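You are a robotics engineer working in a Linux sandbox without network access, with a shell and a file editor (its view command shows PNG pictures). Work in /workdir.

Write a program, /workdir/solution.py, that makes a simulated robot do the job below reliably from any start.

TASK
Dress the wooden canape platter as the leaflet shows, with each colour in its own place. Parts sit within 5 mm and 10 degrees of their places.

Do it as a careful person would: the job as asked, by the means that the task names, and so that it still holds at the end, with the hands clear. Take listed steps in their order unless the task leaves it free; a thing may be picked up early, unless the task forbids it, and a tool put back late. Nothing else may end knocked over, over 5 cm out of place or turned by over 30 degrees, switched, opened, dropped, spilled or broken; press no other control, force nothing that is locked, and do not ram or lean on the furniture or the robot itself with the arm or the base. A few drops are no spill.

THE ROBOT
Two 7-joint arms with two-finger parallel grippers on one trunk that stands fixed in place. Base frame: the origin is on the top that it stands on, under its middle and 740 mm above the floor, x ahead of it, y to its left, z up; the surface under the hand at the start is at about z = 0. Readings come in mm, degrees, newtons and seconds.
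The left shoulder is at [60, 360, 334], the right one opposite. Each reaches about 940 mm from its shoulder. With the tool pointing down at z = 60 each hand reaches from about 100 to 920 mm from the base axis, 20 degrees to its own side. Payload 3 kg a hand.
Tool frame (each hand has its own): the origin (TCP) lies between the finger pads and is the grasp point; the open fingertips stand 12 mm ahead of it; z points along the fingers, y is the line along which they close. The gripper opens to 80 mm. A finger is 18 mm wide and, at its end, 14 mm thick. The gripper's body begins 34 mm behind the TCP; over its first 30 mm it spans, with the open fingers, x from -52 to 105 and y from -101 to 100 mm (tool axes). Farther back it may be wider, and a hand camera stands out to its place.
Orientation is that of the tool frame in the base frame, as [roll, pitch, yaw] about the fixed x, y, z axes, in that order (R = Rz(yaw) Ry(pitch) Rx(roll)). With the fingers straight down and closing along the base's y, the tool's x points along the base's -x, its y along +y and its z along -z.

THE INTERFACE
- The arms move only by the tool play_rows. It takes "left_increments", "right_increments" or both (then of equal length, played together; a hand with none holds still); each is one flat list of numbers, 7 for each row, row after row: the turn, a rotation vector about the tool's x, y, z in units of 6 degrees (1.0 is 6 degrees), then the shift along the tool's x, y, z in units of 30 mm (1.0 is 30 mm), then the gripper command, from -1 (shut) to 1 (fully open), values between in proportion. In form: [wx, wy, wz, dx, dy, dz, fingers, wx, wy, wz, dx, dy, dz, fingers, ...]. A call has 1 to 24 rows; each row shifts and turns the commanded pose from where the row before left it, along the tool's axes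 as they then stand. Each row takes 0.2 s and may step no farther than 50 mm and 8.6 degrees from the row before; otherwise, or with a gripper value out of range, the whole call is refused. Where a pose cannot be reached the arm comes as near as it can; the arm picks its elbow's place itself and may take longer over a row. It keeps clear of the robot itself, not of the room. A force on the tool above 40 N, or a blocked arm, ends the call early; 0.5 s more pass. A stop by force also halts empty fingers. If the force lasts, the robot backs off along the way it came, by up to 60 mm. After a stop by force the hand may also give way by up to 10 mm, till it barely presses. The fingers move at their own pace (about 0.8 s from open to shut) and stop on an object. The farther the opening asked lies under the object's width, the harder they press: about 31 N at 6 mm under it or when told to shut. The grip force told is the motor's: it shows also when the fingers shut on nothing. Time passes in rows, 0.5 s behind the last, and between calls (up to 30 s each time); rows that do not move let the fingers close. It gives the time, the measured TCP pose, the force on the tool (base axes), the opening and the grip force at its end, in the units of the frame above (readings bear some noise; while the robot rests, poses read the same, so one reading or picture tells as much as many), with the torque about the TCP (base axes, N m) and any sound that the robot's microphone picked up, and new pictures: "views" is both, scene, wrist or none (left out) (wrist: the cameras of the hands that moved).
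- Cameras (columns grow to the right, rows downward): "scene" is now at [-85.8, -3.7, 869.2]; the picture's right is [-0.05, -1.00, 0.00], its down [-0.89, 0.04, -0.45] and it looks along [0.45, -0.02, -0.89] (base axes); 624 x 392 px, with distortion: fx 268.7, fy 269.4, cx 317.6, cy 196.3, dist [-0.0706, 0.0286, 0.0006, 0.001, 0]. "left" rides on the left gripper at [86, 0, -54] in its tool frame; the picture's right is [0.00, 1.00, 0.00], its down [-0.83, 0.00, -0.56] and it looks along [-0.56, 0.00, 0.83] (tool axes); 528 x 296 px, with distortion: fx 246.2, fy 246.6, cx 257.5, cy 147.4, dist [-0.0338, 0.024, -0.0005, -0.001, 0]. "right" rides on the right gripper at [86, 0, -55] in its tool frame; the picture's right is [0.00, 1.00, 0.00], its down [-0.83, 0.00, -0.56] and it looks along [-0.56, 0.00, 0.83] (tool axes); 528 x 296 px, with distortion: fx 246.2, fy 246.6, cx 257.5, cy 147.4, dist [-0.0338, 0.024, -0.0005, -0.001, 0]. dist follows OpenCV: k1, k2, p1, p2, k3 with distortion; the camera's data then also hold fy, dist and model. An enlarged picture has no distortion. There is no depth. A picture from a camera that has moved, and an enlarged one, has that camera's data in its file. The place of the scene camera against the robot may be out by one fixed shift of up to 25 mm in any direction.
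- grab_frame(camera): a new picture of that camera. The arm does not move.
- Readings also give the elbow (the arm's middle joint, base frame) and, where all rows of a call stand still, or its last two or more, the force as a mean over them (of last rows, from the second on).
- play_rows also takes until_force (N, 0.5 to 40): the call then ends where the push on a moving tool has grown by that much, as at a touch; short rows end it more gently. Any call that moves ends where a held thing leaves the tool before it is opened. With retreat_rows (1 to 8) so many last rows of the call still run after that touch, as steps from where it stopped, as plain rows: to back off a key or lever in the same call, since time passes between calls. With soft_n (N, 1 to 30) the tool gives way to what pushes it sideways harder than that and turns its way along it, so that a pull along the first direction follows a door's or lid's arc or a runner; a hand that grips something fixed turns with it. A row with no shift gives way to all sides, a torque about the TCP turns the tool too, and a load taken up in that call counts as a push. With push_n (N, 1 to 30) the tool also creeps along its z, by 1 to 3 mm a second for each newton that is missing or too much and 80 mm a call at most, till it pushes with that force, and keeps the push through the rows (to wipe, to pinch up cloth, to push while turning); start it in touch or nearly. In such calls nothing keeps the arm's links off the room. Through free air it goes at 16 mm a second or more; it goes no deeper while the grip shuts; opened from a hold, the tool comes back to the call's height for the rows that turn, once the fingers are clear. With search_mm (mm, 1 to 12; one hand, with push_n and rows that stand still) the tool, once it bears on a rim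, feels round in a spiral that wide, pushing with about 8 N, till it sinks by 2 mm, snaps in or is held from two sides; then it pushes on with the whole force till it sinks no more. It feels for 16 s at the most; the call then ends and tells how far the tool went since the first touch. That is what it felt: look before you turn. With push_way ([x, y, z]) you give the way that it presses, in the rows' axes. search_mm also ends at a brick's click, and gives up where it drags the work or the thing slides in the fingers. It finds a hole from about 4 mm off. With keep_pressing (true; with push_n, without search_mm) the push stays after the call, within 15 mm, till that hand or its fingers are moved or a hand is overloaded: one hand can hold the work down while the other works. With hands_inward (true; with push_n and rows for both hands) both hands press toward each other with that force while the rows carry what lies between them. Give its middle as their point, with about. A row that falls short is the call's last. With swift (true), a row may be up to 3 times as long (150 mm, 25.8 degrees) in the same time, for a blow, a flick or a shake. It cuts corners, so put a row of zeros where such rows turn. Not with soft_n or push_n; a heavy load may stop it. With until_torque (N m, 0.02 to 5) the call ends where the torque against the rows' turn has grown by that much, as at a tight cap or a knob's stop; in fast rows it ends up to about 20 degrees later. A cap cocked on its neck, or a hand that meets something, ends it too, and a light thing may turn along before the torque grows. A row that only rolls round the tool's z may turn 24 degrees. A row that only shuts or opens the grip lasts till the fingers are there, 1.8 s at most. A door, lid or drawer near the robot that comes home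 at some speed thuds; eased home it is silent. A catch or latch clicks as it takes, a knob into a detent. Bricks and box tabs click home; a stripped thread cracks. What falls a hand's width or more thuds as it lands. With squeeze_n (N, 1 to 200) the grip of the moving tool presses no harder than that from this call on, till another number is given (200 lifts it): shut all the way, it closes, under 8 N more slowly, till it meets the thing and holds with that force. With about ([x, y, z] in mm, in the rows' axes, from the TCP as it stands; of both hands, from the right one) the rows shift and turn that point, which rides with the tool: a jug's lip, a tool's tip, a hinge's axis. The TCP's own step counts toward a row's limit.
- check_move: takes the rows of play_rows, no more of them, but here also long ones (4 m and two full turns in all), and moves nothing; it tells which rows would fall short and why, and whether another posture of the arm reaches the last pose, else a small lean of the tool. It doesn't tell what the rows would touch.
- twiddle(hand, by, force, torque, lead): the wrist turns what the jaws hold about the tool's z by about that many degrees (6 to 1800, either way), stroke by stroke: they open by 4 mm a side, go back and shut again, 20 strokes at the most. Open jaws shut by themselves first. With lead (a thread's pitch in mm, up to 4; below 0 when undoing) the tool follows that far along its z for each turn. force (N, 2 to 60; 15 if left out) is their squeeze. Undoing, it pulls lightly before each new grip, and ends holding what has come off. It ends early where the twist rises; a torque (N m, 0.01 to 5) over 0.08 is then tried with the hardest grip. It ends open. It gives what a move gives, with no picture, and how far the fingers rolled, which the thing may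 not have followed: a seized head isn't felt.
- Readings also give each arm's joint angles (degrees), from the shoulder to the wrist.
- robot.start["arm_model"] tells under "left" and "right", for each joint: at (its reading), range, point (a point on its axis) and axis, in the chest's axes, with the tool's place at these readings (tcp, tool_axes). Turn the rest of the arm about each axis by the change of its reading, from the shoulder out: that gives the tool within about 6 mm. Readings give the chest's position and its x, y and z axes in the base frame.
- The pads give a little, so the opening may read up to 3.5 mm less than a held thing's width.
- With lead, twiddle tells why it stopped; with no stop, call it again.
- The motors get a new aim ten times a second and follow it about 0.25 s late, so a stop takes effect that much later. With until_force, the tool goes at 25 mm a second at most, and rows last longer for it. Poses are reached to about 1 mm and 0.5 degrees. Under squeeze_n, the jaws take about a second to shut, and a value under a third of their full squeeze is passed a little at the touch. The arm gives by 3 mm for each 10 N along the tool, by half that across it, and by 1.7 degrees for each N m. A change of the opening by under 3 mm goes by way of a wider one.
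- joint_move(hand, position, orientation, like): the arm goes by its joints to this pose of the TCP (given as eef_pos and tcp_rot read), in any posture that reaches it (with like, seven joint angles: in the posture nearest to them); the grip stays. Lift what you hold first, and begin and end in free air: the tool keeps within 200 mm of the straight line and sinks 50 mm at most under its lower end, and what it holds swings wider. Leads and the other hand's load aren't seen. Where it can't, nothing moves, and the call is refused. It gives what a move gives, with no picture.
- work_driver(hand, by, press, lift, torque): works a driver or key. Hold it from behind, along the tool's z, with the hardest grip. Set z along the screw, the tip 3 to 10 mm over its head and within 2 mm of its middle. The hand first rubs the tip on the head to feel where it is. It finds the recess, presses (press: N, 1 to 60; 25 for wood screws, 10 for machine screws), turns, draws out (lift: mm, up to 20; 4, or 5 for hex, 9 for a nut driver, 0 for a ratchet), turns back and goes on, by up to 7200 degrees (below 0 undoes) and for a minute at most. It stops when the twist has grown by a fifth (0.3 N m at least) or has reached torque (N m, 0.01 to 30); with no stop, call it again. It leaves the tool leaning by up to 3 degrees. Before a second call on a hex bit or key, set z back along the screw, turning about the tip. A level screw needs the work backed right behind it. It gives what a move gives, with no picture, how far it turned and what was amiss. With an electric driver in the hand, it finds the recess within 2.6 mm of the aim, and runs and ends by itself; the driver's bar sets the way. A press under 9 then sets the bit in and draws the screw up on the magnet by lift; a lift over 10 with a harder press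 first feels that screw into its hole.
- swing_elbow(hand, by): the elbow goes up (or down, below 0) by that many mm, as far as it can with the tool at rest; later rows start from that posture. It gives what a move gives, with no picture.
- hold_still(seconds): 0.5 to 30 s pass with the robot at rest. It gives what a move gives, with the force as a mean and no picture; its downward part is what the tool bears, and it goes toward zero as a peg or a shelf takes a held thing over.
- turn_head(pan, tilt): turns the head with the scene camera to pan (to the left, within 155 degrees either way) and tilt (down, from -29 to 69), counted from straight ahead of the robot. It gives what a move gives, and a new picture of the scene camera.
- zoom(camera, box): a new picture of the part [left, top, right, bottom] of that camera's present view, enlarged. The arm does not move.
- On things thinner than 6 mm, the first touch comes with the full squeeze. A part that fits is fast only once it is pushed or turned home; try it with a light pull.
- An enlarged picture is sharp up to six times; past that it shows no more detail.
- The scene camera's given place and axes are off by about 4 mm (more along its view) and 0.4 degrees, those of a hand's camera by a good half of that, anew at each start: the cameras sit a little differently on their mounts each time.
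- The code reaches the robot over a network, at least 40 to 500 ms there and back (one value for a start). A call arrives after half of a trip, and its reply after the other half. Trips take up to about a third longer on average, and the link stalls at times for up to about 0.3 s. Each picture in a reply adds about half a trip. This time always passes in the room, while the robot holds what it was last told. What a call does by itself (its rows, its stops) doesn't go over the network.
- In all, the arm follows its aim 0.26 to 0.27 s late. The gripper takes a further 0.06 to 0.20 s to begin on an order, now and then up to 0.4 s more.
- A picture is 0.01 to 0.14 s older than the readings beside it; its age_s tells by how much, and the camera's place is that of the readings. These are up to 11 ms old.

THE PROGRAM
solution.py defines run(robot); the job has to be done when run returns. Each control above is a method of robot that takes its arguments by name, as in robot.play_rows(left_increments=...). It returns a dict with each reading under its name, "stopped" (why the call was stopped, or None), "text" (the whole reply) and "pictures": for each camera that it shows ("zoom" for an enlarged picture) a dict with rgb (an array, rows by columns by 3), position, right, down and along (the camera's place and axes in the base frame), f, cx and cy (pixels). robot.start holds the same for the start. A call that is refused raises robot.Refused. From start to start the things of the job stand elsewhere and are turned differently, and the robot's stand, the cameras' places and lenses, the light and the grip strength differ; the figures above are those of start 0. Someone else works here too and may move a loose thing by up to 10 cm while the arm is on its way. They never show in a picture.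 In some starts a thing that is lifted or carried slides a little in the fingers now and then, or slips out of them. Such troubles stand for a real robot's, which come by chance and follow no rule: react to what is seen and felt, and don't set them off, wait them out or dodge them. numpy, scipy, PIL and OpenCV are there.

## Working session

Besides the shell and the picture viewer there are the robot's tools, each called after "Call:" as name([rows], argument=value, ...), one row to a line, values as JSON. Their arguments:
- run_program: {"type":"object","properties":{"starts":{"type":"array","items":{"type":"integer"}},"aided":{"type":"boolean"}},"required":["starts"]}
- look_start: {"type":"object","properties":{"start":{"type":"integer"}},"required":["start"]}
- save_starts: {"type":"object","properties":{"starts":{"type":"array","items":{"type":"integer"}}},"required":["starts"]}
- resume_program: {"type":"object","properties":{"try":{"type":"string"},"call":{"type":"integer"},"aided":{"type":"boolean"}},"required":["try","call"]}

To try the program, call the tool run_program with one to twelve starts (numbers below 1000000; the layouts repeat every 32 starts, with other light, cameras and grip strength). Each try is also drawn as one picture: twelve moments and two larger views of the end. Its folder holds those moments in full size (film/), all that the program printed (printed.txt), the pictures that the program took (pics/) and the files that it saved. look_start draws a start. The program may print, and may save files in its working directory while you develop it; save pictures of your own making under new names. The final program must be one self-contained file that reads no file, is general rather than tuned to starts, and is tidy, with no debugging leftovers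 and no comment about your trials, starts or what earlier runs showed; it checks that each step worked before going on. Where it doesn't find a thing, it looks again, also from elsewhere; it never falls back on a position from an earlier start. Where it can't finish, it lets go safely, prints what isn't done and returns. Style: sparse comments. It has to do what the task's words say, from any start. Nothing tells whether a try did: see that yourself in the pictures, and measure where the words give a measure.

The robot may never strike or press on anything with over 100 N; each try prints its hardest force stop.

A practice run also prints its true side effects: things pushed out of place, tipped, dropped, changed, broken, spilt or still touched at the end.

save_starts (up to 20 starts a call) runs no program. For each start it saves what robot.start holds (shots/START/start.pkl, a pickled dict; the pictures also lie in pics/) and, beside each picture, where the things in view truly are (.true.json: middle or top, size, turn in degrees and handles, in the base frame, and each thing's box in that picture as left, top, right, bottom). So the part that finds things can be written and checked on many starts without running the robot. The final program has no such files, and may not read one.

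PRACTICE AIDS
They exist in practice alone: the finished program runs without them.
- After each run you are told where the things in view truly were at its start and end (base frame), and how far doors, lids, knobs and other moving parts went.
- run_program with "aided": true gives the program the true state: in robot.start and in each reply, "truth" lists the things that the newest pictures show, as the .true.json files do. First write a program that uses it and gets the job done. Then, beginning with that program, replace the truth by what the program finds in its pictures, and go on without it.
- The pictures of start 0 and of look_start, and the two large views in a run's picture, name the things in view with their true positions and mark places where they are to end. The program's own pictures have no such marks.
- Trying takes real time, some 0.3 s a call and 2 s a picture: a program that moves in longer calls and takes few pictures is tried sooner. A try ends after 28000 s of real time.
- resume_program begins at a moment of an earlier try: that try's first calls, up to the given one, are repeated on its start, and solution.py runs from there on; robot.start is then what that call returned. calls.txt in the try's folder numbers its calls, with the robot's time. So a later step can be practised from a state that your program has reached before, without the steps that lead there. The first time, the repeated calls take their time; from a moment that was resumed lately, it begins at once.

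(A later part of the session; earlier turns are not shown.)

Call:
run_program(starts=[66,71,75,76,77,78,79,80,81,82,83,84], aided=true)

```text
start 66: the program ran to its end; ended at 1398 s after 481 calls; force stops 0; side effects: none; picture: runs/023_start66/film.png
truly, at the start (base frame, mm): canape platter middle [390.0, -100.0, 24.0], turned -90.0 degrees; tart shell middle [326.0, 145.0, 12.0], turned -34.0 degrees; beetroot cup middle [580.0, -372.0, 11.0], turned 58.0 degrees; mozzarella pearl middle [175.0, -177.0, 11.0], turned 156.0 degrees; salmon cone middle [505.0, 47.0, 11.0], turned 90.0 degrees; tart shell middle [166.0, -70.0, 8.0], turned 113.0 degrees; cucumber cup middle [492.0, -508.0, 11.0], turned -53.0 degrees; cherry tomato middle [509.0, -104.0, 11.0], turned -2.0 degrees; avocado cone middle [365.0, 317.0, 11.0], turned -23.0 degrees; tart shell middle [614.0, 181.0, 8.0], turned 171.0 degrees; beetroot cup middle [258.0, -106.0, 11.0], turned -17.0 degrees; mozzarella pearl middle [299.0, -495.0, 11.0], turned 33.0 degrees; avocado cone middle [505.0, -45.0, 11.0], turned 95.0 degrees; tart shell middle [511.0, 267.0, 8.0], turned 93.0 degrees; cucumber cup middle [529.0, -183.0, 11.0], turned -131.0 degrees; cherry tomato middle [545.0, -235.0, 11.0], turned -95.0 degrees
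truly, at the end (base frame, mm): canape platter middle [390.0, -100.0, 24.0], turned -90.0 degrees; tart shell middle [359.0, 8.0, 23.0], turned -53.0 degrees; beetroot cup middle [361.0, -136.0, 30.0], turned 99.0 degrees; mozzarella pearl middle [360.0, 6.0, 47.0], turned 177.0 degrees; salmon cone middle [433.0, 8.0, 67.0], turned 8.0 degrees; tart shell middle [361.0, -65.0, 23.0], turned 92.0 degrees; cucumber cup middle [361.0, -210.0, 30.0], turned -19.0 degrees; cherry tomato middle [359.0, -65.0, 47.0], turned 11.0 degrees; avocado cone middle [434.0, -136.0, 67.0], turned -145.0 degrees; tart shell middle [361.0, -137.0, 23.0], turned 61.0 degrees; beetroot cup middle [359.0, 6.0, 30.0], turned -19.0 degrees; mozzarella pearl middle [360.0, -136.0, 47.0], turned -63.0 degrees; avocado cone middle [435.0, -66.0, 67.0], turned -81.0 degrees; tart shell middle [360.0, -209.0, 23.0], turned 176.0 degrees; cucumber cup middle [360.0, -65.0, 30.0], turned -160.0 degrees; cherry tomato middle [360.0, -210.0, 47.0], turned -87.0 degrees
the mozzarella has gone from its place
the mozzarella has gone from its place
joint_move was refused: it found no way there; nothing moved
joint_move was refused: it found no way there; nothing moved
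joint_move was refused: it found no way there; nothing moved
joint_move was refused: it found no way there; nothing moved
the mozzarella has gone from its place
joint_move was refused: it found no way there; nothing moved
the salmon does not go into its place
The platter is dressed.

start 71: the program ran to its end; ended at 958 s after 339 calls; force stops 0; side effects: none; picture: runs/023_start71/film.png
truly, at the start (base frame, mm): canape platter middle [368.0, -78.0, 24.0], turned 150.0 degrees; tart shell middle [493.0, 318.0, 8.0], turned 145.0 degrees; beetroot cup middle [450.0, -256.0, 15.0], turned -11.0 degrees; mozzarella pearl middle [382.0, -470.0, 11.0], turned -20.0 degrees; salmon cone middle [387.0, 105.0, 11.0], turned -67.0 degrees; tart shell middle [321.0, 178.0, 12.0], turned 105.0 degrees; cucumber cup middle [495.0, -439.0, 11.0], turned -119.0 degrees; avocado cone middle [590.0, 276.0, 11.0], turned -158.0 degrees; tart shell middle [235.0, 306.0, 12.0], turned -45.0 degrees; beetroot cup middle [619.0, -289.0, 11.0], turned -145.0 degrees; mozzarella pearl middle [404.0, -416.0, 11.0], turned 126.0 degrees; avocado cone middle [468.0, 113.0, 11.0], turned -52.0 degrees; tart shell middle [321.0, 292.0, 12.0], turned 145.0 degrees; cucumber cup middle [143.0, -232.0, 11.0], turned 134.0 degrees; cherry tomato middle [480.0, -340.0, 15.0], turned 90.0 degrees; salmon cone middle [463.0, 168.0, 49.0], turned 90.0 degrees
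truly, at the end (base frame, mm): canape platter middle [368.0, -78.0, 24.0], turned 150.0 degrees; tart shell middle [289.0, 1.0, 23.0], turned 46.0 degrees; beetroot cup middle [476.0, -106.0, 30.0], turned 2.0 degrees; mozzarella pearl middle [352.0, -33.0, 47.0], turned 54.0 degrees; salmon cone middle [387.0, 105.0, 11.0], turned -67.0 degrees; tart shell middle [476.0, -106.0, 23.0], turned 60.0 degrees; cucumber cup middle [289.0, 2.0, 30.0], turned -22.0 degrees; cherry tomato middle [179.0, -365.0, 11.0], turned 39.0 degrees; avocado cone middle [590.0, 276.0, 11.0], turned -158.0 degrees; tart shell middle [353.0, -34.0, 23.0], turned -46.0 degrees; beetroot cup middle [351.0, -33.0, 30.0], turned -91.0 degrees; mozzarella pearl middle [477.0, -107.0, 47.0], turned 180.0 degrees; avocado cone middle [468.0, 113.0, 11.0], turned -52.0 degrees; tart shell middle [413.0, -71.0, 23.0], turned 106.0 degrees; cucumber cup middle [415.0, -71.0, 30.0], turned 174.0 degrees; cherry tomato middle [414.0, -71.0, 47.0], turned 132.0 degrees
the beetroot slipped out of the fingers
no hand can take up the tomato
joint_move was refused: it found no way there; nothing moved
joint_move was refused: it found no way there; nothing moved
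joint_move was refused: it found no way there; nothing moved
joint_move was refused: it found no way there; nothing moved
joint_move was refused: it found no way there; nothing moved
no hand can take up the tomato
joint_move was refused: it found no way there; nothing moved
no hand can take up the tomato
no hand can take up the tomato
joint_move was refused: it found no way there; nothing moved
joint_move was refused: it found no way there; nothing moved
Giving up: the tomato cannot be put in its place
Not done: the platter lacks tomato, salmon, avocado, avocado, salmon.

start 75: the program ran to its end; ended at 1218 s after 559 calls; force stops 0; side effects: none; picture: runs/023_start75/film.png
truly, at the start (base frame, mm): canape platter middle [381.0, 10.0, 24.0], turned -87.0 degrees; tart shell middle [255.0, 326.0, 12.0], turned 113.0 degrees; beetroot cup middle [510.0, -113.0, 11.0], turned -95.0 degrees; mozzarella pearl middle [180.0, -254.0, 11.0], turned -35.0 degrees; salmon cone middle [471.0, 359.0, 11.0], turned -91.0 degrees; tart shell middle [351.0, 336.0, 12.0], turned -12.0 degrees; cucumber cup middle [216.0, 11.0, 11.0], turned 169.0 degrees; cherry tomato middle [190.0, -131.0, 11.0], turned 96.0 degrees; avocado cone middle [493.0, -15.0, 11.0], turned 129.0 degrees; tart shell middle [637.0, 273.0, 8.0], turned 138.0 degrees; beetroot cup middle [159.0, -55.0, 11.0], turned 96.0 degrees; mozzarella pearl middle [273.0, 20.0, 11.0], turned 103.0 degrees; avocado cone middle [359.0, 408.0, 11.0], turned 57.0 degrees; tart shell middle [235.0, 110.0, 8.0], turned 133.0 degrees; cucumber cup middle [359.0, -313.0, 15.0], turned 173.0 degrees; cherry tomato middle [509.0, -65.0, 11.0], turned -55.0 degrees
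truly, at the end (base frame, mm): canape platter middle [381.0, 10.0, 24.0], turned -87.0 degrees; tart shell middle [353.0, -28.0, 23.0], turned 130.0 degrees; beetroot cup middle [351.0, -26.0, 30.0], turned -116.0 degrees; mozzarella pearl middle [352.0, -26.0, 47.0], turned -7.0 degrees; salmon cone middle [418.0, 121.0, 67.0], turned -29.0 degrees; tart shell middle [348.0, 44.0, 23.0], turned 25.0 degrees; cucumber cup middle [349.0, 46.0, 30.0], turned -138.0 degrees; cherry tomato middle [357.0, -95.0, 47.0], turned 133.0 degrees; avocado cone middle [423.0, 48.0, 67.0], turned -144.0 degrees; tart shell middle [356.0, -99.0, 23.0], turned 70.0 degrees; beetroot cup middle [345.0, 117.0, 30.0], turned 134.0 degrees; mozzarella pearl middle [346.0, 117.0, 47.0], turned 130.0 degrees; avocado cone middle [427.0, -23.0, 67.0], turned -91.0 degrees; tart shell middle [344.0, 116.0, 23.0], turned 93.0 degrees; cucumber cup middle [356.0, -96.0, 30.0], turned -170.0 degrees; cherry tomato middle [349.0, 46.0, 47.0], turned -65.0 degrees
the cucumber does not go into its place
the cucumber does not go into its place
the mozzarella has left its place
the mozzarella has left its place
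the tomato has left its place
The platter is dressed.

start 76: the program ran to its end; ended at 1006 s after 425 calls; force stops 0; side effects: none; picture: runs/023_start76/film.png
truly, at the start (base frame, mm): canape platter middle [379.0, -102.0, 24.0], turned -89.0 degrees; tart shell middle [260.0, 236.0, 12.0], turned 53.0 degrees; beetroot cup middle [261.0, -58.0, 11.0], turned -95.0 degrees; mozzarella pearl middle [253.0, -3.0, 11.0], turned 123.0 degrees; salmon cone middle [629.0, 189.0, 11.0], turned -83.0 degrees; tart shell middle [176.0, -15.0, 8.0], turned -112.0 degrees; cucumber cup middle [197.0, -138.0, 11.0], turned -157.0 degrees; cherry tomato middle [530.0, -242.0, 11.0], turned 1.0 degrees; avocado cone middle [516.0, 254.0, 11.0], turned -44.0 degrees; tart shell middle [150.0, 159.0, 8.0], turned 123.0 degrees; beetroot cup middle [230.0, -384.0, 11.0], turned -87.0 degrees; mozzarella pearl middle [599.0, -354.0, 11.0], turned -62.0 degrees; avocado cone middle [503.0, -122.0, 11.0], turned 10.0 degrees; tart shell middle [372.0, 155.0, 12.0], turned -37.0 degrees; cucumber cup middle [317.0, -402.0, 15.0], turned -85.0 degrees; cherry tomato middle [630.0, -440.0, 11.0], turned -62.0 degrees
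truly, at the end (base frame, mm): canape platter middle [379.0, -102.0, 24.0], turned -89.0 degrees; tart shell middle [350.0, -211.0, 23.0], turned 6.0 degrees; beetroot cup middle [346.0, 5.0, 30.0], turned -103.0 degrees; mozzarella pearl middle [347.0, 6.0, 47.0], turned 97.0 degrees; salmon cone middle [424.0, -209.0, 67.0], turned -68.0 degrees; tart shell middle [348.0, -66.0, 23.0], turned -122.0 degrees; cucumber cup middle [347.0, -68.0, 30.0], turned -176.0 degrees; cherry tomato middle [346.0, -68.0, 47.0], turned 21.0 degrees; avocado cone middle [423.0, -137.0, 67.0], turned 81.0 degrees; tart shell middle [348.0, -139.0, 23.0], turned 142.0 degrees; beetroot cup middle [348.0, -138.0, 30.0], turned 12.0 degrees; mozzarella pearl middle [349.0, -138.0, 47.0], turned 28.0 degrees; avocado cone middle [422.0, -65.0, 67.0], turned -126.0 degrees; tart shell middle [345.0, 6.0, 23.0], turned -45.0 degrees; cucumber cup middle [350.0, -211.0, 30.0], turned -4.0 degrees; cherry tomato middle [350.0, -210.0, 47.0], turned -20.0 degrees
The platter is dressed.

start 77: the program ran to its end; ended at 1263 s after 501 calls; force stops 0; side effects: none; picture: runs/023_start77/film.png
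truly, at the start (base frame, mm): canape platter middle [365.0, -104.0, 24.0], turned -92.0 degrees; tart shell middle [537.0, 37.0, 8.0], turned 21.0 degrees; beetroot cup middle [526.0, -53.0, 11.0], turned -100.0 degrees; mozzarella pearl middle [470.0, -93.0, 11.0], turned 167.0 degrees; salmon cone middle [599.0, 274.0, 11.0], turned 179.0 degrees; tart shell middle [188.0, -99.0, 8.0], turned 19.0 degrees; cucumber cup middle [360.0, -329.0, 15.0], turned 158.0 degrees; cherry tomato middle [556.0, -356.0, 11.0], turned 112.0 degrees; avocado cone middle [473.0, 271.0, 11.0], turned 98.0 degrees; tart shell middle [417.0, 288.0, 8.0], turned -72.0 degrees; beetroot cup middle [316.0, -405.0, 15.0], turned -105.0 degrees; mozzarella pearl middle [150.0, -164.0, 11.0], turned 123.0 degrees; avocado cone middle [662.0, 187.0, 11.0], turned 24.0 degrees; tart shell middle [167.0, 194.0, 8.0], turned 141.0 degrees; cucumber cup middle [533.0, -270.0, 11.0], turned -178.0 degrees; cherry tomato middle [485.0, -244.0, 11.0], turned 118.0 degrees
truly, at the end (base frame, mm): canape platter middle [365.0, -104.0, 24.0], turned -92.0 degrees; tart shell middle [336.0, -67.0, 23.0], turned -9.0 degrees; beetroot cup middle [338.0, 4.0, 30.0], turned -99.0 degrees; mozzarella pearl middle [338.0, 5.0, 47.0], turned -145.0 degrees; salmon cone middle [407.0, -213.0, 67.0], turned -79.0 degrees; tart shell middle [339.0, 5.0, 23.0], turned -10.0 degrees; cucumber cup middle [336.0, -67.0, 30.0], turned 179.0 degrees; cherry tomato middle [333.0, -211.0, 47.0], turned -136.0 degrees; avocado cone middle [410.0, -70.0, 67.0], turned -154.0 degrees; tart shell middle [333.0, -212.0, 23.0], turned -133.0 degrees; beetroot cup middle [334.0, -141.0, 30.0], turned -55.0 degrees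; mozzarella pearl middle [333.0, -141.0, 47.0], turned 164.0 degrees; avocado cone middle [409.0, -142.0, 67.0], turned -107.0 degrees; tart shell middle [335.0, -140.0, 23.0], turned -177.0 degrees; cucumber cup middle [333.0, -211.0, 30.0], turned -124.0 degrees; cherry tomato middle [336.0, -67.0, 47.0], turned 153.0 degrees
the beetroot slipped out of the fingers
The platter is dressed.

start 78: the program ran to its end; ended at 1852 s after 524 calls; force stops 0; side effects: none; picture: runs/023_start78/film.png
truly, at the start (base frame, mm): canape platter middle [290.0, -600.0, 24.0], turned -90.0 degrees; tart shell middle [279.0, -294.0, 12.0], turned -88.0 degrees; beetroot cup middle [36.0, -895.0, 11.0], turned -2.0 degrees; mozzarella pearl middle [146.0, -634.0, 11.0], turned -93.0 degrees; salmon cone middle [101.0, -186.0, 11.0], turned -33.0 degrees; tart shell middle [137.0, -491.0, 8.0], turned -167.0 degrees; cucumber cup middle [394.0, -509.0, 11.0], turned 2.0 degrees; cherry tomato middle [41.0, -740.0, 11.0], turned 118.0 degrees; avocado cone middle [405.0, -453.0, 11.0], turned 85.0 degrees; tart shell middle [425.0, -236.0, 8.0], turned -149.0 degrees; beetroot cup middle [175.0, -683.0, 11.0], turned 127.0 degrees; mozzarella pearl middle [290.0, -986.0, 11.0], turned 120.0 degrees; avocado cone middle [419.0, -578.0, 11.0], turned 49.0 degrees; tart shell middle [198.0, -405.0, 12.0], turned 85.0 degrees; cucumber cup middle [430.0, -743.0, 11.0], turned -7.0 degrees; cherry tomato middle [-8.0, -677.0, 11.0], turned 65.0 degrees
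truly, at the end (base frame, mm): canape platter middle [290.0, -600.0, 24.0], turned -90.0 degrees; tart shell middle [259.0, -637.0, 23.0], turned -136.0 degrees; beetroot cup middle [260.0, -637.0, 30.0], turned 26.0 degrees; mozzarella pearl middle [261.0, -492.0, 47.0], turned -83.0 degrees; salmon cone middle [334.0, -708.0, 67.0], turned -172.0 degrees; tart shell middle [260.0, -492.0, 23.0], turned 151.0 degrees; cucumber cup middle [263.0, -562.0, 30.0], turned -40.0 degrees; cherry tomato middle [262.0, -563.0, 47.0], turned 168.0 degrees; avocado cone middle [334.0, -564.0, 67.0], turned 166.0 degrees; tart shell middle [259.0, -709.0, 23.0], turned 138.0 degrees; beetroot cup middle [261.0, -493.0, 30.0], turned 127.0 degrees; mozzarella pearl middle [260.0, -637.0, 47.0], turned 138.0 degrees; avocado cone middle [334.0, -636.0, 67.0], turned -153.0 degrees; tart shell middle [261.0, -563.0, 23.0], turned 62.0 degrees; cucumber cup middle [259.0, -706.0, 30.0], turned -22.0 degrees; cherry tomato middle [259.0, -706.0, 47.0], turned 124.0 degrees
joint_move was refused: it found no way there; nothing moved
joint_move was refused: it found no way there; nothing moved
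joint_move was refused: it found no way there; nothing moved
the salmon slipped out of the fingers
no hand can take up the salmon
no hand can take up the salmon
no hand can take up the salmon
no hand can take up the salmon
no hand can take up the salmon
no hand can take up the salmon
no hand can take up the salmon
no hand can take up the salmon
no hand can take up the salmon
Giving up: the salmon cannot be put in its place
Not done: the platter lacks salmon.

start 79: the program ran to its end; ended at 1503 s after 523 calls; force stops 0; side effects: none; picture: runs/023_start79/film.png
truly, at the start (base frame, mm): canape platter middle [390.0, 0.0, 24.0], turned -90.0 degrees; tart shell middle [231.0, 135.0, 8.0], turned 73.0 degrees; beetroot cup middle [587.0, -354.0, 11.0], turned -107.0 degrees; mozzarella pearl middle [326.0, -415.0, 11.0], turned -140.0 degrees; salmon cone middle [514.0, 157.0, 11.0], turned -111.0 degrees; tart shell middle [198.0, -44.0, 8.0], turned -165.0 degrees; cucumber cup middle [282.0, 61.0, 11.0], turned 126.0 degrees; cherry tomato middle [614.0, -260.0, 11.0], turned 60.0 degrees; avocado cone middle [505.0, 63.0, 11.0], turned 148.0 degrees; tart shell middle [231.0, 245.0, 12.0], turned -87.0 degrees; beetroot cup middle [358.0, -289.0, 15.0], turned -46.0 degrees; mozzarella pearl middle [532.0, -78.0, 11.0], turned -105.0 degrees; avocado cone middle [681.0, 300.0, 11.0], turned -170.0 degrees; tart shell middle [606.0, 301.0, 8.0], turned 158.0 degrees; cucumber cup middle [172.0, -209.0, 11.0], turned -20.0 degrees; cherry tomato middle [531.0, -23.0, 11.0], turned -89.0 degrees
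truly, at the end (base frame, mm): canape platter middle [390.0, 0.0, 24.0], turned -90.0 degrees; tart shell middle [360.0, 108.0, 23.0], turned 51.0 degrees; beetroot cup middle [356.0, -36.0, 30.0], turned -35.0 degrees; mozzarella pearl middle [357.0, -36.0, 47.0], turned -166.0 degrees; salmon cone middle [434.0, -108.0, 67.0], turned 134.0 degrees; tart shell middle [359.0, 36.0, 23.0], turned 165.0 degrees; cucumber cup middle [359.0, 35.0, 30.0], turned 122.0 degrees; cherry tomato middle [361.0, -107.0, 47.0], turned 123.0 degrees; avocado cone middle [434.0, 36.0, 67.0], turned -123.0 degrees; tart shell middle [359.0, -37.0, 23.0], turned -118.0 degrees; beetroot cup middle [360.0, 108.0, 30.0], turned -5.0 degrees; mozzarella pearl middle [360.0, 108.0, 47.0], turned -102.0 degrees; avocado cone middle [434.0, -36.0, 67.0], turned -107.0 degrees; tart shell middle [359.0, -107.0, 23.0], turned 121.0 degrees; cucumber cup middle [361.0, -109.0, 30.0], turned -26.0 degrees; cherry tomato middle [360.0, 35.0, 47.0], turned -98.0 degrees
the fingers do not get down to the salmon
the fingers do not get down to the salmon
the fingers do not get down to the salmon
the fingers do not get down to the salmon
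the salmon slipped out of the fingers
the fingers do not get down to the salmon
The platter is dressed.

start 80: the program ran to its end; ended at 1563 s after 442 calls; force stops 0; side effects: none; picture: runs/023_start80/film.png
truly, at the start (base frame, mm): canape platter middle [390.0, -100.0, 24.0], turned -90.0 degrees; tart shell middle [105.0, -3.0, 8.0], turned -117.0 degrees; beetroot cup middle [338.0, -386.0, 15.0], turned 112.0 degrees; mozzarella pearl middle [268.0, -101.0, 11.0], turned -37.0 degrees; salmon cone middle [656.0, 120.0, 11.0], turned 173.0 degrees; tart shell middle [420.0, 298.0, 8.0], turned 174.0 degrees; cucumber cup middle [512.0, -67.0, 11.0], turned -66.0 degrees; cherry tomato middle [283.0, -194.0, 11.0], turned 33.0 degrees; avocado cone middle [553.0, 248.0, 11.0], turned 92.0 degrees; tart shell middle [285.0, 232.0, 12.0], turned 23.0 degrees; beetroot cup middle [399.0, -462.0, 11.0], turned 115.0 degrees; mozzarella pearl middle [516.0, -129.0, 11.0], turned -151.0 degrees; avocado cone middle [438.0, 221.0, 16.0], turned 114.0 degrees; tart shell middle [244.0, -34.0, 8.0], turned -75.0 degrees; cucumber cup middle [189.0, -211.0, 11.0], turned -22.0 degrees; cherry tomato middle [505.0, -220.0, 11.0], turned 176.0 degrees
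truly, at the end (base frame, mm): canape platter middle [390.0, -100.0, 24.0], turned -90.0 degrees; tart shell middle [358.0, -64.0, 23.0], turned -37.0 degrees; beetroot cup middle [359.0, 8.0, 30.0], turned 173.0 degrees; mozzarella pearl middle [359.0, 7.0, 47.0], turned -12.0 degrees; salmon cone middle [656.0, 120.0, 11.0], turned 173.0 degrees; tart shell middle [359.0, -209.0, 23.0], turned 156.0 degrees; cucumber cup middle [359.0, -65.0, 30.0], turned -53.0 degrees; cherry tomato middle [358.0, -65.0, 47.0], turned 38.0 degrees; avocado cone middle [435.0, -136.0, 67.0], turned -121.0 degrees; tart shell middle [358.0, -136.0, 23.0], turned -16.0 degrees; beetroot cup middle [360.0, -136.0, 30.0], turned 174.0 degrees; mozzarella pearl middle [360.0, -137.0, 47.0], turned -166.0 degrees; avocado cone middle [434.0, -65.0, 67.0], turned 162.0 degrees; tart shell middle [359.0, 7.0, 23.0], turned -103.0 degrees; cucumber cup middle [360.0, -210.0, 30.0], turned 3.0 degrees; cherry tomato middle [359.0, -209.0, 47.0], turned 159.0 degrees
no hand can take up the salmon
no hand can take up the salmon
no hand can take up the salmon
no hand can take up the salmon
no hand can take up the salmon
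no hand can take up the salmon
no hand can take up the salmon
no hand can take up the salmon
no hand can take up the salmon
no hand can take up the salmon
no hand can take up the salmon
no hand can take up the salmon
no hand can take up the salmon
Giving up: the salmon cannot be put in its place
Not done: the platter lacks salmon.

start 81: the program ran to its end; ended at 1250 s after 516 calls; force stops 0; side effects: none; picture: runs/023_start81/film.png
truly, at the start (base frame, mm): canape platter middle [335.0, 7.0, 24.0], turned -180.0 degrees; tart shell middle [162.0, 261.0, 8.0], turned -179.0 degrees; beetroot cup middle [168.0, -282.0, 11.0], turned 14.0 degrees; mozzarella pearl middle [580.0, -292.0, 11.0], turned 5.0 degrees; salmon cone middle [552.0, 31.0, 11.0], turned -38.0 degrees; tart shell middle [277.0, 180.0, 12.0], turned 106.0 degrees; cucumber cup middle [363.0, -161.0, 11.0], turned 115.0 degrees; cherry tomato middle [460.0, -455.0, 11.0], turned 28.0 degrees; avocado cone middle [613.0, 361.0, 11.0], turned -36.0 degrees; tart shell middle [604.0, 206.0, 8.0], turned 175.0 degrees; beetroot cup middle [414.0, -218.0, 11.0], turned -125.0 degrees; mozzarella pearl middle [178.0, -212.0, 11.0], turned -2.0 degrees; avocado cone middle [527.0, 111.0, 11.0], turned 100.0 degrees; tart shell middle [357.0, 179.0, 12.0], turned 140.0 degrees; cucumber cup middle [261.0, -164.0, 11.0], turned 89.0 degrees; cherry tomato middle [287.0, -114.0, 11.0], turned 126.0 degrees
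truly, at the end (base frame, mm): canape platter middle [335.0, 7.0, 24.0], turned -180.0 degrees; tart shell middle [300.0, 36.0, 23.0], turned -70.0 degrees; beetroot cup middle [300.0, 36.0, 30.0], turned -15.0 degrees; mozzarella pearl middle [444.0, 35.0, 47.0], turned 32.0 degrees; salmon cone middle [228.0, -38.0, 67.0], turned 165.0 degrees; tart shell middle [370.0, 36.0, 23.0], turned 102.0 degrees; cucumber cup middle [372.0, 37.0, 30.0], turned 118.0 degrees; cherry tomato middle [228.0, 37.0, 47.0], turned 165.0 degrees; avocado cone middle [371.0, -37.0, 67.0], turned -164.0 degrees; tart shell middle [227.0, 37.0, 23.0], turned 136.0 degrees; beetroot cup middle [446.0, 36.0, 30.0], turned -105.0 degrees; mozzarella pearl middle [299.0, 36.0, 47.0], turned -44.0 degrees; avocado cone middle [300.0, -37.0, 67.0], turned -149.0 degrees; tart shell middle [444.0, 37.0, 23.0], turned 117.0 degrees; cucumber cup middle [227.0, 36.0, 30.0], turned 38.0 degrees; cherry tomato middle [372.0, 37.0, 47.0], turned 113.0 degrees
the cucumber was not caught
the tomato does not go into its place
joint_move was refused: it found no way there; nothing moved
The platter is dressed.

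start 82: the program ran to its end; ended at 2173 s after 602 calls; force stops 2, the hardest at 40 N; side effects: none; picture: runs/023_start82/film.png
truly, at the start (base frame, mm): canape platter middle [390.0, 0.0, 24.0], turned -103.0 degrees; tart shell middle [583.0, 354.0, 8.0], turned 174.0 degrees; beetroot cup middle [117.0, -160.0, 11.0], turned 80.0 degrees; mozzarella pearl middle [531.0, -373.0, 11.0], turned 62.0 degrees; salmon cone middle [685.0, 309.0, 11.0], turned -5.0 degrees; tart shell middle [82.0, 201.0, 8.0], turned -129.0 degrees; cucumber cup middle [257.0, -132.0, 11.0], turned 5.0 degrees; cherry tomato middle [97.0, -220.0, 11.0], turned -73.0 degrees; avocado cone middle [534.0, 105.0, 11.0], turned 0.0 degrees; tart shell middle [330.0, 341.0, 12.0], turned -44.0 degrees; beetroot cup middle [390.0, -237.0, 15.0], turned -94.0 degrees; mozzarella pearl middle [165.0, 56.0, 11.0], turned 135.0 degrees; avocado cone middle [467.0, 349.0, 11.0], turned 126.0 degrees; tart shell middle [188.0, 132.0, 8.0], turned 94.0 degrees; cucumber cup middle [349.0, -379.0, 11.0], turned -6.0 degrees; cherry tomato middle [480.0, -290.0, 15.0], turned 90.0 degrees
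truly, at the end (base frame, mm): canape platter middle [390.0, -1.0, 24.0], turned -103.0 degrees; tart shell middle [337.0, -101.0, 23.0], turned 65.0 degrees; beetroot cup middle [351.0, -32.0, 30.0], turned 90.0 degrees; mozzarella pearl middle [351.0, -32.0, 47.0], turned 123.0 degrees; salmon cone middle [410.0, -116.0, 67.0], turned 143.0 degrees; tart shell middle [353.0, -31.0, 23.0], turned -179.0 degrees; cucumber cup middle [369.0, 40.0, 30.0], turned 15.0 degrees; cherry tomato middle [338.0, -100.0, 47.0], turned -73.0 degrees; avocado cone middle [441.0, 24.0, 67.0], turned -58.0 degrees; tart shell middle [369.0, 40.0, 23.0], turned -18.0 degrees; beetroot cup middle [383.0, 110.0, 30.0], turned -67.0 degrees; mozzarella pearl middle [384.0, 110.0, 47.0], turned 158.0 degrees; avocado cone middle [426.0, -46.0, 67.0], turned -102.0 degrees; tart shell middle [385.0, 110.0, 23.0], turned 68.0 degrees; cucumber cup middle [339.0, -101.0, 30.0], turned -31.0 degrees; cherry tomato middle [369.0, 40.0, 47.0], turned 112.0 degrees
the tart is no longer where it was
the fingers do not get down to the salmon
the fingers do not get down to the salmon
the fingers do not get down to the salmon
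the fingers do not get down to the salmon
the fingers do not get down to the salmon
the fingers do not get down to the salmon
the fingers do not get down to the salmon
the fingers do not get down to the salmon
the fingers do not get down to the salmon
the fingers do not get down to the salmon
the fingers do not get down to the salmon
the fingers do not get down to the salmon
Giving up: the salmon cannot be put in its place
Not done: the platter lacks salmon.

start 83: the program ran to its end; ended at 1196 s after 446 calls; force stops 0; side effects: none; picture: runs/023_start83/film.png
truly, at the start (base frame, mm): canape platter middle [390.0, -400.0, 24.0], turned -90.0 degrees; tart shell middle [202.0, -241.0, 8.0], turned 126.0 degrees; beetroot cup middle [660.0, -713.0, 11.0], turned 68.0 degrees; mozzarella pearl middle [602.0, -732.0, 11.0], turned -174.0 degrees; salmon cone middle [299.0, -6.0, 11.0], turned 115.0 degrees; tart shell middle [361.0, -61.0, 12.0], turned 172.0 degrees; cucumber cup middle [138.0, -704.0, 11.0], turned 27.0 degrees; cherry tomato middle [571.0, -672.0, 11.0], turned -58.0 degrees; avocado cone middle [270.0, -386.0, 11.0], turned 177.0 degrees; tart shell middle [468.0, -44.0, 8.0], turned 56.0 degrees; beetroot cup middle [154.0, -447.0, 11.0], turned 93.0 degrees; mozzarella pearl middle [204.0, -482.0, 11.0], turned 98.0 degrees; avocado cone middle [630.0, -34.0, 11.0], turned -30.0 degrees; tart shell middle [527.0, -431.0, 8.0], turned -138.0 degrees; cucumber cup middle [153.0, -565.0, 11.0], turned -11.0 degrees; cherry tomato middle [412.0, -786.0, 11.0], turned 117.0 degrees
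truly, at the end (base frame, mm): canape platter middle [390.0, -400.0, 24.0], turned -90.0 degrees; tart shell middle [360.0, -292.0, 23.0], turned 179.0 degrees; beetroot cup middle [360.0, -435.0, 30.0], turned -92.0 degrees; mozzarella pearl middle [361.0, -292.0, 47.0], turned 156.0 degrees; salmon cone middle [435.0, -508.0, 67.0], turned -132.0 degrees; tart shell middle [362.0, -437.0, 23.0], turned 133.0 degrees; cucumber cup middle [360.0, -508.0, 30.0], turned 86.0 degrees; cherry tomato middle [361.0, -509.0, 47.0], turned -48.0 degrees; avocado cone middle [435.0, -364.0, 67.0], turned 119.0 degrees; tart shell middle [360.0, -509.0, 23.0], turned -22.0 degrees; beetroot cup middle [361.0, -292.0, 30.0], turned -146.0 degrees; mozzarella pearl middle [361.0, -436.0, 47.0], turned 108.0 degrees; avocado cone middle [434.0, -436.0, 67.0], turned -2.0 degrees; tart shell middle [359.0, -365.0, 23.0], turned -148.0 degrees; cucumber cup middle [360.0, -363.0, 30.0], turned 39.0 degrees; cherry tomato middle [361.0, -364.0, 47.0], turned 160.0 degrees
the tomato is no longer where it was
the fingers do not get down to the salmon
The platter is dressed.

start 84: the program ran to its end; ended at 3542 s after 1579 calls; force stops 0; side effects: none; picture: runs/023_start84/film.png
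truly, at the start (base frame, mm): canape platter middle [395.0, -102.0, 24.0], turned -88.0 degrees; tart shell middle [202.0, -111.0, 8.0], turned 108.0 degrees; beetroot cup middle [277.0, -362.0, 15.0], turned 180.0 degrees; mozzarella pearl middle [513.0, -110.0, 11.0], turned -129.0 degrees; salmon cone middle [111.0, 155.0, 11.0], turned 132.0 degrees; tart shell middle [176.0, 53.0, 8.0], turned -82.0 degrees; cucumber cup middle [430.0, -490.0, 11.0], turned -36.0 degrees; cherry tomato middle [226.0, -193.0, 11.0], turned 72.0 degrees; avocado cone middle [655.0, 169.0, 11.0], turned 74.0 degrees; tart shell middle [417.0, 297.0, 8.0], turned -178.0 degrees; beetroot cup middle [589.0, -460.0, 11.0], turned 19.0 degrees; avocado cone middle [502.0, -32.0, 19.0], turned 74.0 degrees; tart shell middle [272.0, 290.0, 8.0], turned -138.0 degrees; cucumber cup middle [516.0, -258.0, 11.0], turned 44.0 degrees; cherry tomato middle [262.0, -239.0, 11.0], turned -80.0 degrees; salmon cone middle [285.0, -18.0, 11.0], turned -173.0 degrees
truly, at the end (base frame, mm): canape platter middle [395.0, -102.0, 24.0], turned -88.0 degrees; tart shell middle [362.0, 5.0, 23.0], turned 98.0 degrees; beetroot cup middle [364.0, 6.0, 30.0], turned -141.0 degrees; mozzarella pearl middle [366.0, -136.0, 47.0], turned -155.0 degrees; salmon cone middle [221.0, -192.0, 11.0], turned 106.0 degrees; tart shell middle [366.0, -210.0, 23.0], turned 161.0 degrees; cucumber cup middle [366.0, -67.0, 30.0], turned 37.0 degrees; cherry tomato middle [366.0, -66.0, 47.0], turned 100.0 degrees; avocado cone middle [440.0, -137.0, 67.0], turned -123.0 degrees; tart shell middle [365.0, -137.0, 23.0], turned -54.0 degrees; beetroot cup middle [366.0, -137.0, 30.0], turned -81.0 degrees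; mozzarella pearl middle [365.0, 6.0, 47.0], turned 125.0 degrees; avocado cone middle [438.0, -64.0, 67.0], turned -51.0 degrees; tart shell middle [365.0, -66.0, 23.0], turned -144.0 degrees; cucumber cup middle [367.0, -210.0, 30.0], turned -76.0 degrees; cherry tomato middle [367.0, -209.0, 47.0], turned -55.0 degrees
the tart does not go into its place
the tart does not go into its place
the tart does not go into its place
the tart does not go into its place
the tart does not go into its place
the tart does not go into its place
the cucumber does not go into its place
the cucumber does not go into its place
the beetroot does not go into its place
the beetroot slipped out of the fingers
the tart is no longer where it was
the cucumber has gone from its place
the mozzarella slipped out of the fingers
the salmon is no longer where it was
the salmon does not go into its place
joint_move was refused: it found no way there; nothing moved
the salmon does not go into its place
the salmon does not go into its place
the salmon does not go into its place
the salmon does not go into its place
the salmon does not go into its place
the salmon does not go into its place
the salmon does not go into its place
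the salmon does not go into its place
the salmon does not go into its place
the salmon does not go into its place
the salmon does not go into its place
the salmon does not go into its place
the salmon slipped out of the fingers
the salmon slipped out of the fingers
the salmon does not go into its place
the salmon does not go into its place
the salmon does not go into its place
ne 1393, in look
    self.travel(hand, q)
    ~~~~~~~~~~~^^^^^^^^^
  File "solution.py", line 1373, in travel
    hand.joint_move(q)
    ~~~~~~~~~~~~~~~^^^
  File "solution.py", line 1326, in joint_move
    stopped = self.move("joint_move", hand=self.name, position=p.tolist(), like=q.tolist(),
                        orientation=Rotation.from_matrix(R).as_euler("xyz", degrees=True).tolist())
  File "solution.py", line 1290, in move
    stopped = self.link.call(control, **arguments)
  File "solution.py", line 1812, in _dev_call
    if time.time() - T0 > 6000: raise RuntimeError("dev time limit")
                                ^^^^^^^^^^^^^^^^^^^^^^^^^^^^^^^^^^^^
RuntimeError: dev time limit
```

```bash
cd /workdir; python tmp/an.py 023_start84 0 75 | cut -c1-170 | head -70
```

```text
v3 platter found anew [394.3 -102 -88.7] 0.8214285714285714 [0.8 0.4]
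v11 hover tart right [178.2 51.6 12.3] tilt 0.2 s 0.89 err [2.2 -1.4 4.3] T 0 
v12 held tart right [363.4 4.9 87.9] tilt 0.4 s 0.69 err [0.4 -1.1 4.9] T 0 | sh [-0.5 -0.8 -0.9] prior err [-0.5 -0.8 4] open 49.2 s0 0.69
v13 platter found anew [395 -101.3 -89.3] 0.5365853658536586 [0.5]
v14 held tart right [362.8 5.5 87.8] tilt 0.3 s 0.58 err [-0.2 -1.5 5.8] T 1 | sh [-0.6 -0.8 -0.9] prior err [-1.2 -1.5 4.9] open 48.8 s0 0.58
v14 lowered [0.8 0 5] True
v15 platter found anew [395.3 -101.5 -89.3] 0.5975609756097561 [0.6]
v15 PRINT the tart does not go into its place
v15 aside [555.2 -539.1 19.1]
v15 lowered [-0.5 -0.5 7.1] True
v16 platter found anew [395.7 -101.8 -89.2] 0.5119047619047619 [0.5]
v18 hover tart right [204.9 -112 11.7] tilt 0.1 s 0.87 err [2.9 -1 3.7] T 0 
v19 held tart right [363.3 5.2 90.3] tilt 0.1 s 0.52 err [1.3 0.2 4.3] T 0 | sh [-0.4 -0.7 -0.8] prior err [0.5 0.5 3.6] open 49.4 s0 0.52
v20 platter found anew [396 -101.3 -89.1] 0.5365853658536586 [0.5]
v21 held tart right [362.8 5.6 90.1] tilt 0.1 s 0.50 err [1.8 0.6 4.1] T 0 | sh [-0.5 -0.7 -0.6] prior err [0.8 0.7 3.7] open 49.4 s0 0.50
v22 placed tart right [364.4 4.9 22.3] tilt 0.0 s 0.37 err [3.4 -0.1 -0.7] T 0 | off [2.5 -0.3 0]
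v24 hover tart right [272.1 288 12.7] tilt 0.1 s 0.93 err [0.1 -2 4.7] T 0 
v25 held tart right [364.8 -67.1 89.1] tilt 0.3 s 0.67 err [0.8 -1.1 5.1] T 1 | sh [-0.8 -1 -1.3] prior err [-0.7 -0.7 4] open 47.5 s0 0.67
v26 platter found anew [395.3 -101.4 -89.3] 0.573170731707317 [0.6]
v27 held tart right [365 -66.6 89.9] tilt 0.4 s 0.67 err [0 -0.6 5.9] T 1 | sh [-0.8 -1.1 -1.4] prior err [-1.4 -0.2 4.7] open 47.5 s0 0.67
v27 lowered [-1 -0.3 4.4] True
v28 platter found anew [395.3 -101.6 -89.3] 0.47560975609756095 [0.5]
v29 PRINT the tart does not go into its place
v29 aside [231.8 -108.1 19.2]
v29 lowered [1.1 0.1 7.2] True
v30 platter found anew [395.3 -101.2 -89.2] 0.5238095238095238 [0.5]
v32 hover tart right [236.7 -107.9 12.1] tilt 0.1 s 0.97 err [2.7 0.1 4.1] T 0 
v33 held tart right [364.9 -67.1 89.6] tilt 0.3 s 0.62 err [0.9 -0.1 4.6] T 0 | sh [-0.3 -0.6 -0.8] prior err [0.2 0 3.9] open 48.9 s0 0.62
v34 platter found anew [395.5 -102 -89.3] 0.5609756097560976 [0.5]
v35 held tart right [364.3 -67.3 89.6] tilt 0.1 s 0.54 err [1.3 -0.3 4.6] T 0 | sh [-0.3 -0.9 -0.8] prior err [0.5 0.2 3.9] open 48.9 s0 0.54
v36 placed tart right [366.2 -67.4 22.3] tilt 0.0 s 0.33 err [3.2 -1.4 -0.7] T 0 | off [2.7 -0.7 0]
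v38 hover tart right [418.7 295.5 12.2] tilt 0.2 s 0.80 err [1.7 -1.5 4.2] T 0 
v39 held tart right [364.2 -141.8 90.2] tilt 1.3 s 0.88 err [-1.8 -2.8 6.2] T 0 | sh [2.2 -1.9 -2.3] prior err [-1.3 0.1 3.9] open 48.6 s0 0.42
v40 held tart right [365.2 -139.6 90.4] tilt 0.1 s 0.92 err [-0.8 -3.6 7.4] T 1 | sh [0.1 -0.3 -0.1] prior err [-0.9 -3.2 7.3] open 48.6 s0 0.92
v41 platter found anew [396.7 -100.8 -89] 0.5487804878048781 [0.5]
v41 platter [396.7 -100.8 -89] [0.5] 3.1962818901598253
v42 held tart right [367.4 -137.6 90.8] tilt 0.1 s 0.88 err [-0.6 -3.6 6.8] T 1 | sh [0.1 -0.4 -0] prior err [-0.7 -3.2 6.7] open 48.6 s0 0.88
v43 platter found anew [395.2 -101.4 -89.2] 0.5662650602409639 [0.6]
v44 held tart right [367.2 -137.2 90.8] tilt 0.3 s 0.83 err [-0.8 -3.2 6.8] T 1 | sh [0 -0.4 -0.1] prior err [-1 -2.9 6.7] open 47.9 s0 0.83
v44 lowered [-0.6 -0.1 8.9] True
v45 platter found anew [395.4 -101.6 -89.3] 0.5542168674698795 [0.5]
v45 PRINT the tart does not go into its place
v45 aside [208.7 -122.6 15.7]
v45 lowered [-0.6 0.2 9.2] True
v46 platter found anew [395.1 -101.3 -89.2] 0.47619047619047616 [0.5]
v47 platter [395.8 -104 -88.7] [0.8] 3.6034384112623865
v49 hover tart right [210.1 -123.5 12] tilt 0.1 s 0.87 err [2.1 0.5 4] T 0 
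v50 held tart right [367.8 -141.2 89.5] tilt 0.1 s 0.52 err [1.8 -0.2 4.5] T 0 | sh [-0.2 -0.6 -0.8] prior err [1.1 0 3.8] open 49.2 s0 0.52
v51 platter found anew [395.6 -101.7 -89.1] 0.5487804878048781 [0.5]
v52 held tart right [365.5 -143.1 93.8] tilt 1.4 s 0.92 err [-0.5 -2.1 8.8] T 0 | sh [3.6 -1.8 -3.8] prior err [0.4 0.9 4.3] open 49.2 s0 0.48
v53 held tart right [366.9 -141.2 94.5] tilt 0.3 s 0.88 err [-1.1 -3.2 8.5] T 2 | sh [0.2 -0.4 -0] prior err [-1.2 -2.8 8.4] open 49.2 s0 0.88
v53 lowered [0.5 0.3 4] True
v54 platter found anew [395.3 -101.5 -89.3] 0.5679012345679012 [0.5]
v54 platter [395.3 -101.5 -89.3] [0.5] 2.919900951978585
v55 held tart right [366 -138.3 94.3] tilt 0.5 s 0.88 err [-1 -3.3 8.3] T 2 | sh [0.2 -0.4 -0] prior err [-1.1 -2.8 8.2] open 49.2 s0 0.88
v55 lowered [0 -1 5] True
v56 platter found anew [395.4 -101.4 -89.2] 0.5185185185185185 [0.5]
v56 PRINT the tart does not go into its place
v56 aside [232.2 -104.5 15.6]
v56 lowered [-0 -1 9.5] True
v57 platter found anew [395.4 -101.8 -89.2] 0.5119047619047619 [0.5]
v57 placed tart right [365.8 -137.9 22.2] tilt 0.0 s 0.00 | off [0 0 0]
v57 placed tart right [366.7 -209.9 22.2] tilt 0.0 s 0.00 | off [0 0 0]
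v59 hover tart right [234 -107.4 12] tilt 0.1 s 0.90 err [2 -1.4 4] T 0 
v60 held tart right [365.5 -138 89.2] tilt 0.4 s 0.52 err [1.5 0 4.2] T 0 | sh [-0.2 -0.7 -0.7] prior err [0.8 0.4 3.6] open 48.9 s0 0.52
v61 platter found anew [395.2 -101.6 -89.3] 0.573170731707317 [0.6]
v62 held tart right [366.4 -138.1 89.7] tilt 0.3 s 0.52 err [1.4 -0.1 4.7] T 0 | sh [-0.2 -0.7 -0.7] prior err [0.7 0.3 4.1] open 48.9 s0 0.52
v63 placed tart right [368 -138.9 22.3] tilt 0.0 s 0.37 err [3 -1.9 -0.7] T 0 | off [2.2 -0.9 0]
v68 hover tart right [556.5 -545 12.2] tilt 0.1 s 0.94 err [-0.5 -3 4.2] T 0 
v69 held tart right [367.6 -212.5 91.2] tilt 1.2 s 0.85 err [0.6 -3.5 6.2] T 0 | sh [1.7 -2 -2.5] prior err [-0.3 -1.1 3.7] open 48.0 s0 0.46
```

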